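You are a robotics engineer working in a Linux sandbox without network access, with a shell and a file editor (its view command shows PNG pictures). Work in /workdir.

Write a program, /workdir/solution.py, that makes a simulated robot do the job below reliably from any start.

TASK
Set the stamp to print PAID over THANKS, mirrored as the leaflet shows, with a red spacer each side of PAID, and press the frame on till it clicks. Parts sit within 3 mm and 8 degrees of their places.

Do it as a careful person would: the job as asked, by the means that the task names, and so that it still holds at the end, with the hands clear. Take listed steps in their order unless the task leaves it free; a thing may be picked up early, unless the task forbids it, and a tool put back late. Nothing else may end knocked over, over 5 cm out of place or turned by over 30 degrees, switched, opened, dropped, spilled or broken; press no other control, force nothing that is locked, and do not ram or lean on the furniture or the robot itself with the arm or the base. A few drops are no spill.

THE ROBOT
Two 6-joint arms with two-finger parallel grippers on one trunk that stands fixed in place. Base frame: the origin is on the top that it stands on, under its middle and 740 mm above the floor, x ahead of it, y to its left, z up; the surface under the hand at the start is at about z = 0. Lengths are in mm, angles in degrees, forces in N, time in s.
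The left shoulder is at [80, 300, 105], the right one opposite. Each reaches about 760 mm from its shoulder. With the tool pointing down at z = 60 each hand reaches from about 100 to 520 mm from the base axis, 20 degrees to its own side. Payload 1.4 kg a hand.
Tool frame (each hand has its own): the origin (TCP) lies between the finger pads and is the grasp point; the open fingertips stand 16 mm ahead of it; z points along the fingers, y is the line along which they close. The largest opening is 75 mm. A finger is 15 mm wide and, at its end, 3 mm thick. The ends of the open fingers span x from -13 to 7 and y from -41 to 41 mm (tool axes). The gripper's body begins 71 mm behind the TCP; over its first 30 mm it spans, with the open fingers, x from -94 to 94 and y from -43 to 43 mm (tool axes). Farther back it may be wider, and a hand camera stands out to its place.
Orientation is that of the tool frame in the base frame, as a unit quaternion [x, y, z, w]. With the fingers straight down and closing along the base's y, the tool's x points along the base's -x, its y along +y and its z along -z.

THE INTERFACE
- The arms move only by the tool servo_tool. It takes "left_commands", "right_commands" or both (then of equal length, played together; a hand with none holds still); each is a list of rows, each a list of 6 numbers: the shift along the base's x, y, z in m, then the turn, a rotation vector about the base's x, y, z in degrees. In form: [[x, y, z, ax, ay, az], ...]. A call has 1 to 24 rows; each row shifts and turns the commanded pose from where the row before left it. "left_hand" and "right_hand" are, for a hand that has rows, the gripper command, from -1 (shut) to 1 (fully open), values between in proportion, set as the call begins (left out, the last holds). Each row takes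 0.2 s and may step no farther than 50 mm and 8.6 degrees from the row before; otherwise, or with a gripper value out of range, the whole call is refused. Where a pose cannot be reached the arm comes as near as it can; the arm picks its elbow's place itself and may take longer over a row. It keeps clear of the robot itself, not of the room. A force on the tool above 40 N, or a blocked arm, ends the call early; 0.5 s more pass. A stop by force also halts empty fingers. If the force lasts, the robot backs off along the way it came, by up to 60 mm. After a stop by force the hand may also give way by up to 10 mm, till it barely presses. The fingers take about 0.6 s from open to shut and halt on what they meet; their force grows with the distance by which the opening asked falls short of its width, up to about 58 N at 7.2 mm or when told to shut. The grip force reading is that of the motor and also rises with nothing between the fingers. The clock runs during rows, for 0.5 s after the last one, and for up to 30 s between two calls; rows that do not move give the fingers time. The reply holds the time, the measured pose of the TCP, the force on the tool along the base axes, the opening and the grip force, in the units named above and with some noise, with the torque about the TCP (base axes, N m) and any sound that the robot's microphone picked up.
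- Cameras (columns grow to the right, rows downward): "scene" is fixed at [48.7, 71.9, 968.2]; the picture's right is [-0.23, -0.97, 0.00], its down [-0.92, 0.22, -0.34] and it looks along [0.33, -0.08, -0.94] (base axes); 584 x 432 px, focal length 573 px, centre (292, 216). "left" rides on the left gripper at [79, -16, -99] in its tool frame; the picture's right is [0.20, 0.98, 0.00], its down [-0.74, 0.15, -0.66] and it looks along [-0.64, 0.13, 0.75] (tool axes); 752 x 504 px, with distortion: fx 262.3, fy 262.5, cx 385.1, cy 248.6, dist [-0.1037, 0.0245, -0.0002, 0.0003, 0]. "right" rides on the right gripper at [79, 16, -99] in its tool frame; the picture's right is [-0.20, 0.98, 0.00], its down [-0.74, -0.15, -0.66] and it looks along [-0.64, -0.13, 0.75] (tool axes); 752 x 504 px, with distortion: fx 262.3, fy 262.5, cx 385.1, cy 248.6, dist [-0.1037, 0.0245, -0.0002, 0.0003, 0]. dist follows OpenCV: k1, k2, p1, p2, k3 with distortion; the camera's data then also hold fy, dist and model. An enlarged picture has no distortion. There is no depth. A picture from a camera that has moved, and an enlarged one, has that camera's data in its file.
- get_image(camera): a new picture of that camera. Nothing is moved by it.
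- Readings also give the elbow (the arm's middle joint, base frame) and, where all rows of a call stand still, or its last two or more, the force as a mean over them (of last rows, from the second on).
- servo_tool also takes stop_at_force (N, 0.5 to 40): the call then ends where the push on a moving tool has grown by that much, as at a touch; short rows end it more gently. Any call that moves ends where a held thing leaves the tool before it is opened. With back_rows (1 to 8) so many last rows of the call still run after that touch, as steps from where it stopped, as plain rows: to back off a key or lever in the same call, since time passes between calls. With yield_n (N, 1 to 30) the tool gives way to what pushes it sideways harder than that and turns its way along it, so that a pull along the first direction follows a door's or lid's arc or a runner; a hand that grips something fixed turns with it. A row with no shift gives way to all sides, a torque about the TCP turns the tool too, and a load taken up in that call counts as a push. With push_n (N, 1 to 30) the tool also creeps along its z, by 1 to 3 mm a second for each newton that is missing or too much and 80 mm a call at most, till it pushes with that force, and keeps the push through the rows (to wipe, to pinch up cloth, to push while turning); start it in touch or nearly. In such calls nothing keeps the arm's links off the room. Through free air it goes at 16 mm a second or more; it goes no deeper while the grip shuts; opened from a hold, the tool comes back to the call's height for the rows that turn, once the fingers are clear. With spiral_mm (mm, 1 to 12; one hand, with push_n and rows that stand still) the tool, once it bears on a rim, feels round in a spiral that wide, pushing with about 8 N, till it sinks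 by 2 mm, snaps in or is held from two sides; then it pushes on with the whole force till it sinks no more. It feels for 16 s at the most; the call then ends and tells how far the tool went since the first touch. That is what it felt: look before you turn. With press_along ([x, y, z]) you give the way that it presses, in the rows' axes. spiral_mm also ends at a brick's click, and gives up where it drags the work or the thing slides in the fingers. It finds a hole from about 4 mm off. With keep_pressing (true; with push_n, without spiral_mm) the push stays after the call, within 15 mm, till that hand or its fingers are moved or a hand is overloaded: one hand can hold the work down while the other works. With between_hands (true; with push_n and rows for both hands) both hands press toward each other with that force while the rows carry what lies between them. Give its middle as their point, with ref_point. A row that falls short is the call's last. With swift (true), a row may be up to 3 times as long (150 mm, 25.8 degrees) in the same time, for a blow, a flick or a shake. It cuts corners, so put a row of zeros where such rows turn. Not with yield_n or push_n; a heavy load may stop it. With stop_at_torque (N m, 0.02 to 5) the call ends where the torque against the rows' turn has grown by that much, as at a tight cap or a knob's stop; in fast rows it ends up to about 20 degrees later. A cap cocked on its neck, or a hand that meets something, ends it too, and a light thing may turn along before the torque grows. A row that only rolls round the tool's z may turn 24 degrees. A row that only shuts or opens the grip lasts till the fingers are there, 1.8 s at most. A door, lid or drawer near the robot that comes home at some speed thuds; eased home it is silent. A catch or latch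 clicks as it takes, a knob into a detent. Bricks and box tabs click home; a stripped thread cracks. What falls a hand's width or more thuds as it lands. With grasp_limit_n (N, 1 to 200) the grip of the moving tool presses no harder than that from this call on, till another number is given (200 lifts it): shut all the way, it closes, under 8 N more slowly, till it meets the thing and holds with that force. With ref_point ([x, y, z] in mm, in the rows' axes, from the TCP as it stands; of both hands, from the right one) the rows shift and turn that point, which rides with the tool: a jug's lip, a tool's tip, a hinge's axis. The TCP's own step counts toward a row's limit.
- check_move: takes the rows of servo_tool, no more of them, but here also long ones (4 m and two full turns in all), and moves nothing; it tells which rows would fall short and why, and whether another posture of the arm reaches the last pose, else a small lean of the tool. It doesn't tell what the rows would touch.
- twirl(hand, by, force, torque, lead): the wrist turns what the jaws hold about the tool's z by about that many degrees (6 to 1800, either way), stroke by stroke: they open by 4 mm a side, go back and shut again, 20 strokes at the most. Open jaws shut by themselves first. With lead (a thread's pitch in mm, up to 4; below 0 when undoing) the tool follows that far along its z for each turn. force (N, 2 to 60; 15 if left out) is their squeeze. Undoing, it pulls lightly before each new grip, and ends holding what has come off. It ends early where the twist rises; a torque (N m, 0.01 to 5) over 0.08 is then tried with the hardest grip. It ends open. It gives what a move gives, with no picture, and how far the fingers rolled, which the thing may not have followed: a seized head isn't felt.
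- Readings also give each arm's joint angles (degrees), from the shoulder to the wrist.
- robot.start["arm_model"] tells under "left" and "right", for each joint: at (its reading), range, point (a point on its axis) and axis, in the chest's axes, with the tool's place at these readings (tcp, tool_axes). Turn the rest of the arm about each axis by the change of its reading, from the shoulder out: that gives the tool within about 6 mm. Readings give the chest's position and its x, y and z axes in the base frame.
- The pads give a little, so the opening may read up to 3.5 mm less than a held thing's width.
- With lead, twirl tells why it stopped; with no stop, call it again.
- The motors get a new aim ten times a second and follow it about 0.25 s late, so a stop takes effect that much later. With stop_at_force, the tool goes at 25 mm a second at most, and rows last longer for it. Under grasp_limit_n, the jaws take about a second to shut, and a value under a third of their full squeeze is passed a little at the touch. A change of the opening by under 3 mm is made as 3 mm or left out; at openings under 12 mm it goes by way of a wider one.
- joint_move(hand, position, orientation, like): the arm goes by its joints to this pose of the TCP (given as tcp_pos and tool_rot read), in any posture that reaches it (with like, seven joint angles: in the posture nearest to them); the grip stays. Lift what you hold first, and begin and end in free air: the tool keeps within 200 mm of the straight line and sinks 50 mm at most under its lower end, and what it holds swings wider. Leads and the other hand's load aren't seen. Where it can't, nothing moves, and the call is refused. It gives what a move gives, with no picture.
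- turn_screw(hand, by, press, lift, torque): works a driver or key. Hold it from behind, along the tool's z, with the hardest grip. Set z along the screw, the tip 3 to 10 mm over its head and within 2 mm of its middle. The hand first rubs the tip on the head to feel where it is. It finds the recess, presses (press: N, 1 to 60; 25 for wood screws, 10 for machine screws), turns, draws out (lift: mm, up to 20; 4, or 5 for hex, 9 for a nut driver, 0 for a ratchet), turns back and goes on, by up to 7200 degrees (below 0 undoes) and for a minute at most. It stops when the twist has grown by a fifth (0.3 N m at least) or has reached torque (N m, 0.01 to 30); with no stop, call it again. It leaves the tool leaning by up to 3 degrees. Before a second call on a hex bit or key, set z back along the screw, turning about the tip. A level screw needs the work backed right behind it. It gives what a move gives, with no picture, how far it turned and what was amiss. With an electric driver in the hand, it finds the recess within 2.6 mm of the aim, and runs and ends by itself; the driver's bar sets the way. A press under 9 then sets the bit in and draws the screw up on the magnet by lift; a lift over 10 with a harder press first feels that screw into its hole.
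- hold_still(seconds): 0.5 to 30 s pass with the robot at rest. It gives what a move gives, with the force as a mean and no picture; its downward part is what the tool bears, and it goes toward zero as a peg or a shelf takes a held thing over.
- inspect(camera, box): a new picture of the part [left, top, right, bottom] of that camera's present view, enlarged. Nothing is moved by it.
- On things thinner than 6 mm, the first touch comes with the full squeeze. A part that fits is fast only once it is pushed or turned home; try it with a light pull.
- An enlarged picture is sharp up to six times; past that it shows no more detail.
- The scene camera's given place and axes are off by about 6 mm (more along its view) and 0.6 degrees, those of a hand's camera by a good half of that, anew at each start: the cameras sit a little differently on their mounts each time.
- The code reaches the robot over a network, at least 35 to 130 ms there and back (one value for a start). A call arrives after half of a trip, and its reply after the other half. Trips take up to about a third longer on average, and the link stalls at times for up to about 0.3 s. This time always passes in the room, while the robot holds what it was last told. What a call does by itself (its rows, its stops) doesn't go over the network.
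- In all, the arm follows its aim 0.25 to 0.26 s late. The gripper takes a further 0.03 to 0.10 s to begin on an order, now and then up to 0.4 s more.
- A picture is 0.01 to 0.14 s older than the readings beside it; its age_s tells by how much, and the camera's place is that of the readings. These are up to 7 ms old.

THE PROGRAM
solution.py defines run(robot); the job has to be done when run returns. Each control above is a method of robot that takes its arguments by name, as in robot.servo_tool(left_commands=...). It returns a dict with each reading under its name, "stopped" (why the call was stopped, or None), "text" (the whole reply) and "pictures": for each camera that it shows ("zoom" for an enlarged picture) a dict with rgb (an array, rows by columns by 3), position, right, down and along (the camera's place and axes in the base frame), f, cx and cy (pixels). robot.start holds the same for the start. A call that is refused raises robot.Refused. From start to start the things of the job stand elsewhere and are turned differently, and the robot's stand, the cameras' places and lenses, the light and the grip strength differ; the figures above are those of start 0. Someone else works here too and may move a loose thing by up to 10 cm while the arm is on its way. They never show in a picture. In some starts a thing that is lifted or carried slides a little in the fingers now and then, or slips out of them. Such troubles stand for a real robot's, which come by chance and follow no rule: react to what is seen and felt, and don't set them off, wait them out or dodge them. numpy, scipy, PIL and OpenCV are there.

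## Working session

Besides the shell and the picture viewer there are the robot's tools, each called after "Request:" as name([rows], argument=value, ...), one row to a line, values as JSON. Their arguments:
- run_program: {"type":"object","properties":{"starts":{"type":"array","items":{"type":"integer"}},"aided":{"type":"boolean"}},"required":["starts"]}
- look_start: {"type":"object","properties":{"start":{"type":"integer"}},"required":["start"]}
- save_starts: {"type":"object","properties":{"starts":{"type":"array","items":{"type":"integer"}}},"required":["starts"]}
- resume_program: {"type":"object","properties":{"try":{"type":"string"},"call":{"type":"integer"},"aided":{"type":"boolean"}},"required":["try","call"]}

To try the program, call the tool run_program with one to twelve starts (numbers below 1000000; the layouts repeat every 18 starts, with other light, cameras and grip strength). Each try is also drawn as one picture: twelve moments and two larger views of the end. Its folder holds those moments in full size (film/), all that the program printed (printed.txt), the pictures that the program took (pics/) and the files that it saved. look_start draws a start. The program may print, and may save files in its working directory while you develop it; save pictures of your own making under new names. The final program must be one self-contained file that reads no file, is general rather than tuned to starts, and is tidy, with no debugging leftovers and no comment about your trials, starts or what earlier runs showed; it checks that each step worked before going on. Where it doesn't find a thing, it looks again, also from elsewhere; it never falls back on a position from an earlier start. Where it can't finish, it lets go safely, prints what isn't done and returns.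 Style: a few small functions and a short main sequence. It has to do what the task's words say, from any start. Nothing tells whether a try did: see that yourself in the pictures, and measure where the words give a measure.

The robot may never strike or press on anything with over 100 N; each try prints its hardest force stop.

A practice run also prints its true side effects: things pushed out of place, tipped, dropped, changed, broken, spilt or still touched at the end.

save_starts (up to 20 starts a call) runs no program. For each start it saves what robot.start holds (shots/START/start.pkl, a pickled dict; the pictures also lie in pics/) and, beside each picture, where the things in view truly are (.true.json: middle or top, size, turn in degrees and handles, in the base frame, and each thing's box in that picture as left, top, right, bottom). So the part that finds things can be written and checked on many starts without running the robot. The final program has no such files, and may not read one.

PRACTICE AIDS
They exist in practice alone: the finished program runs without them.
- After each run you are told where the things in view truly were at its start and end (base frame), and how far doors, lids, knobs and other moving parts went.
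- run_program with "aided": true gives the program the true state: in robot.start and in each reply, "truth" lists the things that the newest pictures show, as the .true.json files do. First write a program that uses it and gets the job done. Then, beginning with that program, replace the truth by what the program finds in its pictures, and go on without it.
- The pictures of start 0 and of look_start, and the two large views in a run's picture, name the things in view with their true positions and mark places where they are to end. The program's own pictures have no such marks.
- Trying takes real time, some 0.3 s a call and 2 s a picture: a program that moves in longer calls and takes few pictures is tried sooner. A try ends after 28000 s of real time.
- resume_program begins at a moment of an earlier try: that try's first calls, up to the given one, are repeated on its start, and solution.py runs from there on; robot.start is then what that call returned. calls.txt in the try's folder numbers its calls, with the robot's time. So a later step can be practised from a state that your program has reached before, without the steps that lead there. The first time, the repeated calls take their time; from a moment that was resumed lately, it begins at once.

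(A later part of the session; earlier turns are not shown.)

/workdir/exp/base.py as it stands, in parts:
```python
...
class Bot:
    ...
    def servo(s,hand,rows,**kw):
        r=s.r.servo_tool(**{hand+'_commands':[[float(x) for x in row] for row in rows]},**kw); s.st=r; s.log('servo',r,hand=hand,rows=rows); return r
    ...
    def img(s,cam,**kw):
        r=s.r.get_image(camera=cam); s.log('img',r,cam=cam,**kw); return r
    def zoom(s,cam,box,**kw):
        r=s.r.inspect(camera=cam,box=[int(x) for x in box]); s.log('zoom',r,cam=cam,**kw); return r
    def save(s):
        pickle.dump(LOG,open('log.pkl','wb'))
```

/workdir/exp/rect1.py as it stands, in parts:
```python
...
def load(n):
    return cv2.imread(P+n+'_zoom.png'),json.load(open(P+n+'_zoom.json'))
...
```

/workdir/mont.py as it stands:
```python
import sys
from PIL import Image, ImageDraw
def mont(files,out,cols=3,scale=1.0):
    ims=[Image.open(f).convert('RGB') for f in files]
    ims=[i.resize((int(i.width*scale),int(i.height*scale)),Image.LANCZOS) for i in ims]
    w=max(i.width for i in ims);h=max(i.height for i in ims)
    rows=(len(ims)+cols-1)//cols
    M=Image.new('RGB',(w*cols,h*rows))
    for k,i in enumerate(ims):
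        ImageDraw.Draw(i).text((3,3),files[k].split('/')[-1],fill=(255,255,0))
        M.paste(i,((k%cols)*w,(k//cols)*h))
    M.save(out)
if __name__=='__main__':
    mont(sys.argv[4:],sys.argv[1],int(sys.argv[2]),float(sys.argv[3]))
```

```bash
cd /workdir; python3 mont.py /tmp/a.png 4 0.62 $(for i in 0 1 2 3 4 5 6 7 8 9 10 11 12 13 14 15; do echo shots/$i/pics/000_right.png; done)
```

```text
(no output)
```

View /tmp/a.png

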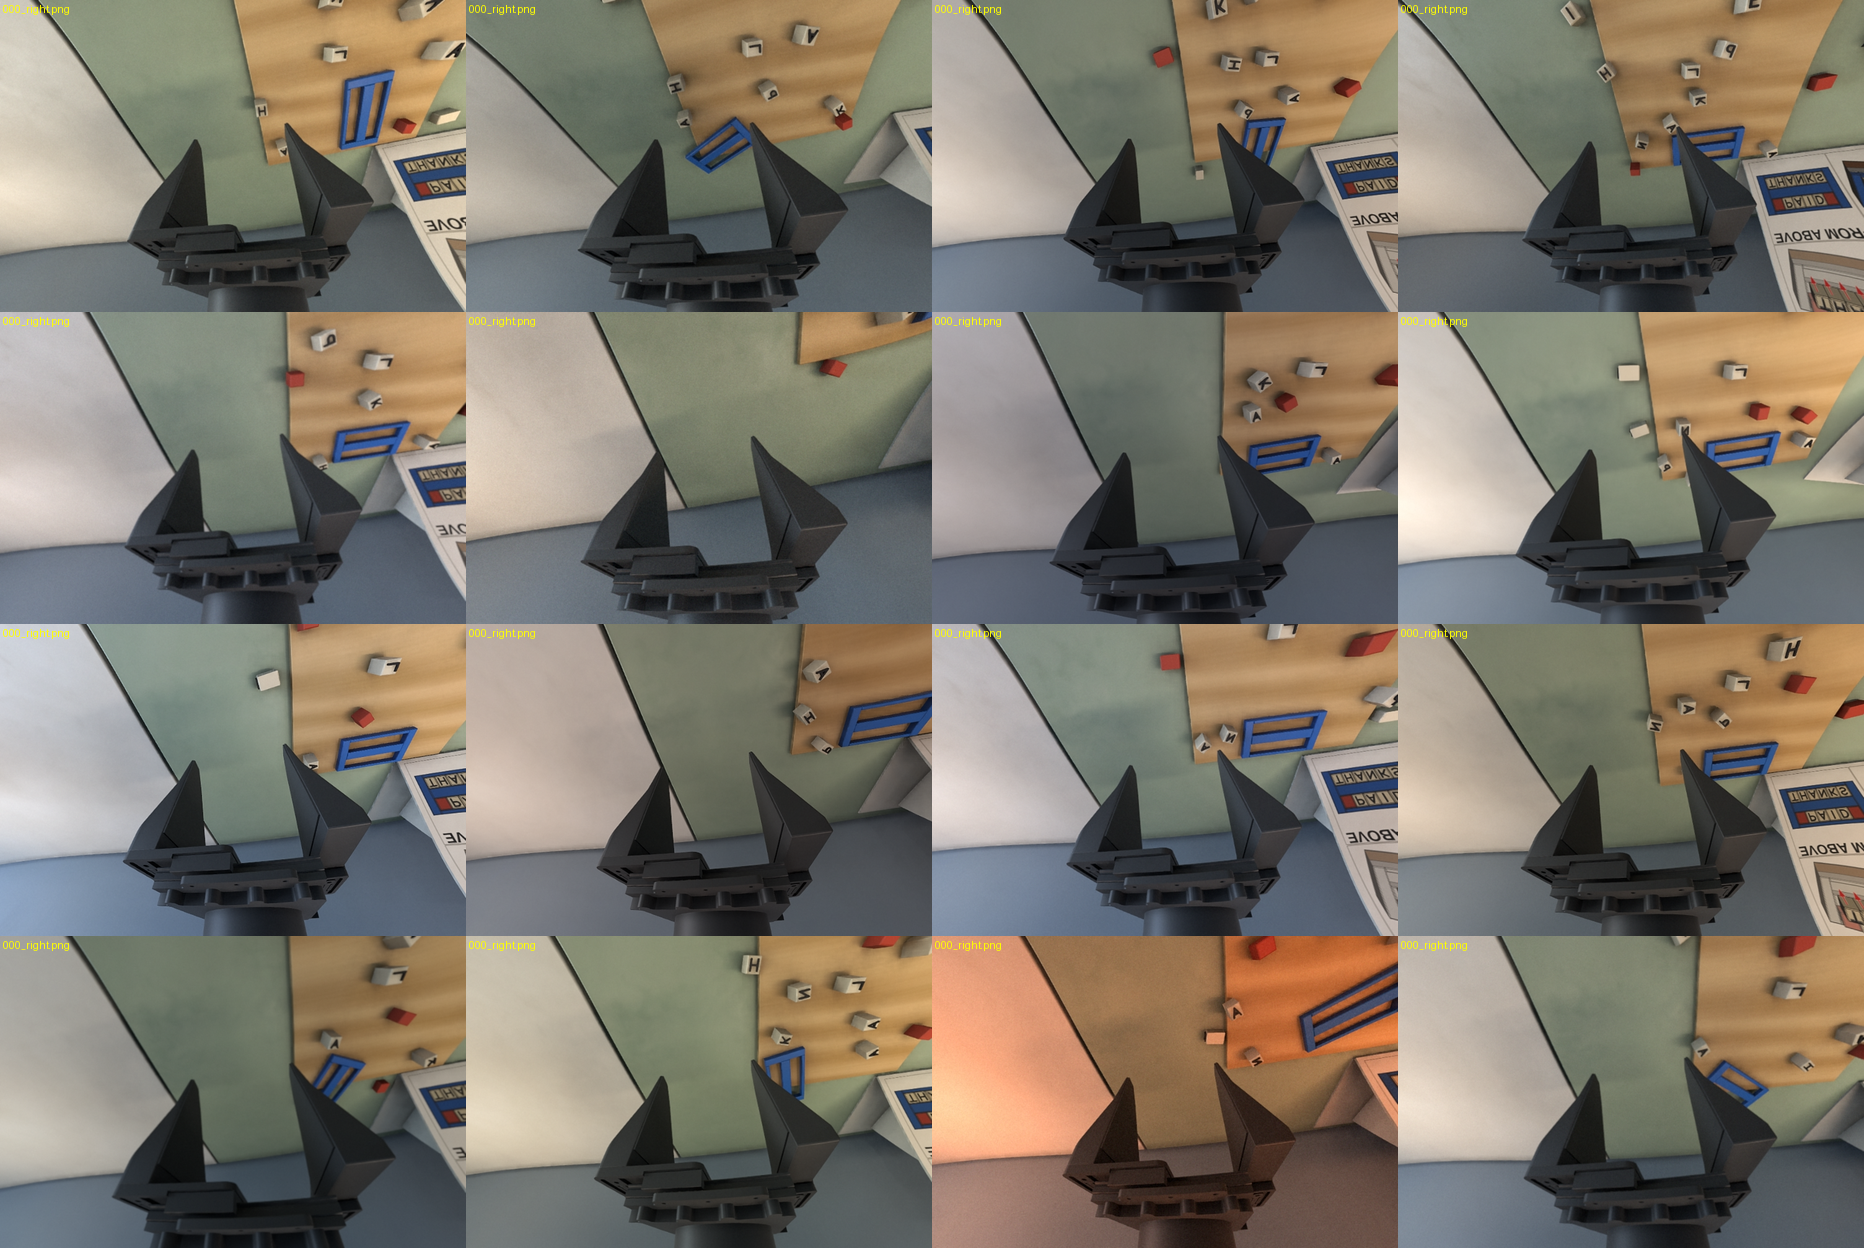

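```bash
cd /workdir; cat > exp/kin0.py <<'E'
import numpy as np, cv2
def pose(p=(0,0,0),R=np.eye(3)):
    T=np.eye(4);T[:3,:3]=R;T[:3,3]=p;return T
def rot(v): return cv2.Rodrigues(np.radians(np.array(v,float)))[0]
def rv(R): return np.degrees(cv2.Rodrigues(np.array(R[:3,:3]))[0][:,0])
DOWN=np.diag([-1.,1,-1])
def tool(p,yaw,lean=0,side=0): return pose(p,rot([0,0,yaw])@rot([0,lean,0])@rot([side,0,0])@DOWN)
class Kin:
    def __init__(s,start,hand):
        m=start['arm_model'][hand]; s.idx=[i for i,a in enumerate(m['axis']) if any(a)]
        ch=pose(start['chest position'],np.array(start['chest axes']).T)
        s.ax=np.array(m['axis'])[s.idx]@ch[:3,:3].T; s.ax/=np.linalg.norm(s.ax,axis=1,keepdims=True)
        s.pt=np.array(m['point'])[s.idx]@ch[:3,:3].T+ch[:3,3]; s.q0=np.array(m['at'])[s.idx]; s.lim=np.array(m['range'])[s.idx]
        s.T0=ch@pose(m['tcp'],rot(rv(np.array(m['tool_axes']).T)))
    def fk(s,q,jac=False):
        T=np.eye(4);A=[];P=[]
        for a,p,d in zip(s.ax,s.pt,q-s.q0):
            A.append(T[:3,:3]@a);P.append(T[:3,:3]@p+T[:3,3]); R=rot(a*d); T=T@pose(p-R@p,R)
        T=T@s.T0
        if not jac: return T
        A=np.array(A); return T,np.vstack([np.radians(np.cross(A,T[:3,3]-np.array(P))).T,A.T])
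    def ik(s,G,margin=3):
        w=G[:3,3]-44*G[:3,0]-165*G[:3,2]-s.pt[0]; az=np.degrees(np.arctan2(w[1],w[0])); yaw=np.degrees(np.arctan2(-G[0,1],G[1,1])); sg=s.ax[0,2]
        q=np.array([sg*az,15,90,70,90,-sg*((yaw-az+180)%360-180)])
        for i in range(15):
            T,J=s.fk(q,True); e=np.r_[G[:3,3]-T[:3,3],rv(G[:3,:3]@T[:3,:3].T)]
            if abs(e).max()<.05: break
            d=np.linalg.solve(J.T@J+1e-3*np.eye(6),J.T@e); q=q+d*min(1,25/abs(d).max())
        else: return None,-99
        return q,min((q-s.lim[:,0]).min(),(s.lim[:,1]-q).min())
if __name__=='__main__':
    import pickle,json
    np.set_printoptions(suppress=True,precision=1,linewidth=200)
    st=pickle.load(open('shots/0/start.pkl','rb'))
    for hand,y0 in(('right',-300),('left',300)):
      k=Kin(st,hand)
      print(k.ik(tool([300,y0+50,50],40)))
    k=Kin(st,'right')
    for lean in(0,-10,-20):
      for z in(20,40,60,80,100,130,160,200):
        out=[]
        for yaw in(0,45,70,90,110):
            ok=[r for r in range(40,640,10) if k.ik(pose([60+r,-300,z],rot([0,lean,0])@tool([0,0,0],yaw)[:3,:3]))[1]>2]
            out.append((min(ok),max(ok)) if ok else None)
        print(lean,z,out)
    for s in range(18):
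        for c in('left','scene','right'):
            for t in json.load(open(f'shots/{s}/pics/000_{c}.true.json'))['things']:
                if 'leaf' in t['name']: print(s,t)
E
python3 exp/kin0.py
```

```text
(array([ 15.9,   5.4, 116.3,  58.4,  90. , -24.1]), np.float64(29.642369809471653))
(array([-15.9,   5.4, 116.3,  58.4,  90. ,  24.1]), np.float64(29.629105307797026))
0 20 [(40, 460), (40, 470), (40, 490), (40, 500), (40, 520)]
0 40 [(40, 450), (40, 460), (40, 480), (40, 490), (40, 510)]
0 60 [(40, 430), (40, 450), (40, 460), (40, 480), (50, 490)]
0 80 [(40, 420), (40, 430), (50, 450), (60, 460), (80, 480)]
0 100 [(50, 400), (60, 410), (70, 430), (80, 440), (100, 460)]
0 130 [(90, 360), (100, 370), (110, 390), (120, 400), (140, 420)]
0 160 [(150, 300), (160, 310), (180, 320), (190, 340), (210, 350)]
0 200 [None, None, None, None, None]
-10 20 [(40, 500), (40, 520), (40, 530), (40, 550), (40, 560)]
-10 40 [(40, 500), (40, 510), (40, 530), (40, 540), (40, 560)]
-10 60 [(40, 490), (40, 500), (40, 520), (50, 530), (60, 550)]
-10 80 [(40, 480), (40, 490), (50, 510), (60, 520), (80, 540)]
-10 100 [(50, 470), (50, 480), (60, 500), (80, 510), (90, 530)]
-10 130 [(70, 440), (80, 450), (90, 470), (100, 490), (110, 510)]
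-10 160 [(110, 410), (110, 420), (120, 440), (140, 460), (150, 470)]
-10 200 [(190, 320), (190, 340), (200, 360), (210, 390), (220, 410)]
-20 20 [(40, 550), (40, 560), (40, 580), (40, 590), (40, 610)]
-20 40 [(40, 540), (40, 550), (40, 570), (50, 590), (60, 600)]
-20 60 [(40, 530), (50, 550), (50, 560), (60, 580), (80, 600)]
-20 80 [(40, 520), (50, 540), (60, 550), (70, 570), (90, 590)]
-20 100 [(50, 520), (60, 530), (70, 550), (80, 560), (100, 580)]
-20 130 [(60, 500), (70, 510), (90, 530), (100, 550), (110, 560)]
-20 160 [(80, 480), (90, 490), (100, 510), (120, 530), (130, 550)]
-20 200 [(130, 430), (130, 450), (140, 470), (150, 490), (160, 510)]
4 {'name': 'stamp leaflet', 'centre': [620.0, 170.0, 133.0], 'size': [420.0, 193.0, 265.0], 'yaw': -90.0, 'tilt': 0, 'foot_top_z': [0.0, 265.0], 'box': [-35, 235, 434, 530]}
4 {'name': 'stamp leaflet', 'centre': [620.0, 170.0, 133.0], 'size': [420.0, 193.0, 265.0], 'yaw': -90.0, 'tilt': 0, 'foot_top_z': [0.0, 265.0], 'box': [333, 106, 535, 288]}
4 {'name': 'stamp leaflet', 'centre': [620.0, 170.0, 133.0], 'size': [420.0, 193.0, 265.0], 'yaw': -90.0, 'tilt': 0, 'foot_top_z': [0.0, 265.0], 'box': [572, 205, 806, 531]}
5 {'name': 'stamp leaflet', 'centre': [482.0, 212.0, 133.0], 'size': [420.0, 193.0, 265.0], 'yaw': -90.0, 'tilt': 0, 'foot_top_z': [0.0, 265.0], 'box': [-35, 103, 655, 530]}
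5 {'name': 'stamp leaflet', 'centre': [482.0, 212.0, 133.0], 'size': [420.0, 193.0, 265.0], 'yaw': -90.0, 'tilt': 0, 'foot_top_z': [0.0, 265.0], 'box': [125, 40, 324, 154]}
5 {'name': 'stamp leaflet', 'centre': [482.0, 212.0, 133.0], 'size': [420.0, 193.0, 265.0], 'yaw': -90.0, 'tilt': 0, 'foot_top_z': [0.0, 265.0], 'box': [662, 68, 786, 254]}
6 {'name': 'stamp leaflet', 'centre': [538.0, 256.0, 133.0], 'size': [420.0, 193.0, 265.0], 'yaw': -93.0, 'tilt': 0, 'foot_top_z': [0.0, 265.0], 'box': [-35, 155, 567, 530]}
6 {'name': 'stamp leaflet', 'centre': [538.0, 256.0, 133.0], 'size': [420.0, 193.0, 265.0], 'yaw': -93.0, 'tilt': 0, 'foot_top_z': [0.0, 265.0], 'box': [42, 33, 302, 211]}
6 {'name': 'stamp leaflet', 'centre': [538.0, 256.0, 133.0], 'size': [420.0, 193.0, 265.0], 'yaw': -93.0, 'tilt': 0, 'foot_top_z': [0.0, 265.0], 'box': [649, 147, 778, 305]}
7 {'name': 'stamp leaflet', 'centre': [544.0, 224.0, 133.0], 'size': [420.0, 193.0, 265.0], 'yaw': -107.0, 'tilt': 0, 'foot_top_z': [0.0, 265.0], 'box': [-35, 77, 468, 530]}
7 {'name': 'stamp leaflet', 'centre': [544.0, 224.0, 133.0], 'size': [420.0, 193.0, 265.0], 'yaw': -107.0, 'tilt': 0, 'foot_top_z': [0.0, 265.0], 'box': [187, 114, 334, 259]}
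7 {'name': 'stamp leaflet', 'centre': [544.0, 224.0, 133.0], 'size': [420.0, 193.0, 265.0], 'yaw': -107.0, 'tilt': 0, 'foot_top_z': [0.0, 265.0], 'box': [651, 139, 778, 285]}
9 {'name': 'stamp leaflet', 'centre': [570.0, 220.0, 133.0], 'size': [420.0, 193.0, 265.0], 'yaw': -90.0, 'tilt': 0, 'foot_top_z': [0.0, 265.0], 'box': [-35, 181, 506, 530]}
9 {'name': 'stamp leaflet', 'centre': [570.0, 220.0, 133.0], 'size': [420.0, 193.0, 265.0], 'yaw': -90.0, 'tilt': 0, 'foot_top_z': [0.0, 265.0], 'box': [253, 0, 476, 158]}
9 {'name': 'stamp leaflet', 'centre': [570.0, 220.0, 133.0], 'size': [420.0, 193.0, 265.0], 'yaw': -90.0, 'tilt': 0, 'foot_top_z': [0.0, 265.0], 'box': [631, 171, 777, 331]}
12 {'name': 'stamp leaflet', 'centre': [620.0, 170.0, 133.0], 'size': [420.0, 193.0, 265.0], 'yaw': -90.0, 'tilt': 0, 'foot_top_z': [0.0, 265.0], 'box': [-35, 228, 428, 530]}
12 {'name': 'stamp leaflet', 'centre': [620.0, 170.0, 133.0], 'size': [420.0, 193.0, 265.0], 'yaw': -90.0, 'tilt': 0, 'foot_top_z': [0.0, 265.0], 'box': [310, 129, 463, 276]}
12 {'name': 'stamp leaflet', 'centre': [620.0, 170.0, 133.0], 'size': [420.0, 193.0, 265.0], 'yaw': -90.0, 'tilt': 0, 'foot_top_z': [0.0, 265.0], 'box': [589, 195, 792, 466]}
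14 {'name': 'stamp leaflet', 'centre': [580.0, 193.0, 133.0], 'size': [420.0, 193.0, 265.0], 'yaw': -89.0, 'tilt': 0, 'foot_top_z': [0.0, 265.0], 'box': [-35, 193, 468, 530]}
14 {'name': 'stamp leaflet', 'centre': [580.0, 193.0, 133.0], 'size': [420.0, 193.0, 265.0], 'yaw': -89.0, 'tilt': 0, 'foot_top_z': [0.0, 265.0], 'box': [34, 0, 236, 162]}
14 {'name': 'stamp leaflet', 'centre': [580.0, 193.0, 133.0], 'size': [420.0, 193.0, 265.0], 'yaw': -89.0, 'tilt': 0, 'foot_top_z': [0.0, 265.0], 'box': [613, 179, 778, 355]}
15 {'name': 'stamp leaflet', 'centre': [627.0, 285.0, 133.0], 'size': [420.0, 193.0, 265.0], 'yaw': -90.0, 'tilt': 0, 'foot_top_z': [0.0, 265.0], 'box': [-12, 237, 531, 525]}
15 {'name': 'stamp leaflet', 'centre': [627.0, 285.0, 133.0], 'size': [420.0, 193.0, 265.0], 'yaw': -90.0, 'tilt': 0, 'foot_top_z': [0.0, 265.0], 'box': [0, 28, 268, 244]}
15 {'name': 'stamp leaflet', 'centre': [627.0, 285.0, 133.0], 'size': [420.0, 193.0, 265.0], 'yaw': -90.0, 'tilt': 0, 'foot_top_z': [0.0, 265.0], 'box': [648, 232, 778, 361]}
16 {'name': 'stamp leaflet', 'centre': [625.0, 253.0, 133.0], 'size': [420.0, 193.0, 265.0], 'yaw': -89.0, 'tilt': 0, 'foot_top_z': [0.0, 265.0], 'box': [-22, 242, 511, 527]}
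16 {'name': 'stamp leaflet', 'centre': [625.0, 253.0, 133.0], 'size': [420.0, 193.0, 265.0], 'yaw': -89.0, 'tilt': 0, 'foot_top_z': [0.0, 265.0], 'box': [0, 0, 282, 229]}
16 {'name': 'stamp leaflet', 'centre': [625.0, 253.0, 133.0], 'size': [420.0, 193.0, 265.0], 'yaw': -89.0, 'tilt': 0, 'foot_top_z': [0.0, 265.0], 'box': [619, 236, 781, 392]}
```

```bash
cd /workdir; df -h . /tmp; cat exp/base.py > solution.py; sed '/^if __name__/,$d' exp/kin0.py >> solution.py; cat >> solution.py <<'E'
def jmove(b,k,hand,G,grip=None):
    q0=np.array(b.st[hand+'_joint angles'])[k.idx]; q1,m=k.ik(G)
    if m<0: print('unreach',hand,G[:3,3]); return False
    for n in range(1,80):
        Ts=[k.fk(q0+(q1-q0)*t) for t in np.linspace(0,1,n+1)]
        rows=np.array([np.r_[(B[:3,3]-A[:3,3])/1000,rv(B[:3,:3]@A[:3,:3].T)] for A,B in zip(Ts,Ts[1:])])
        if np.linalg.norm(rows[:,:3],axis=1).max()<.04 and np.linalg.norm(rows[:,3:],axis=1).max()<8: break
    for i in range(0,n,24): b.servo(hand,rows[i:i+24].tolist())
    print(hand,np.round(G[:3,3]),np.round(b.st[hand+'_tcp_pos']-G[:3,3],1),b.st['stopped'])
    return True
def polar(hand,r,az,z,lean=0,roll=0):
    y0=300 if hand=='left' else -300
    return pose([60+r*np.cos(np.radians(az)),y0+r*np.sin(np.radians(az)),z],rot([0,0,az])@rot([0,lean,0])@rot([0,0,roll])@DOWN)
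def run(robot):
    b=Bot(robot); K={h:Kin(robot.start,h) for h in('left','right')}
    for r,az,lean in((230,0,0),(260,-25,0),(340,-45,0),(210,-65,0)):
        jmove(b,K['left'],'left',polar('left',r,az,120,lean)); b.img('left'); b.zoom('left',[190,0,566,252])
    jmove(b,K['left'],'left',polar('left',200,20,120))
    for r,az,lean in((440,0,-10),(440,24,-10),(440,46,-10),(320,75,0),(320,50,0),(320,22,0),(320,-5,0),(170,25,0),(170,70,0),(170,105,0)):
        jmove(b,K['right'],'right',polar('right',r,az,120,lean)); b.zoom('right',[190,0,566,252])
    b.save()
E
```

```text
Filesystem      Size  Used Avail Use% Mounted on
/dev/vda        252G  1.8G   80G   3% /
/dev/vda        252G  1.8G   80G   3% /
```

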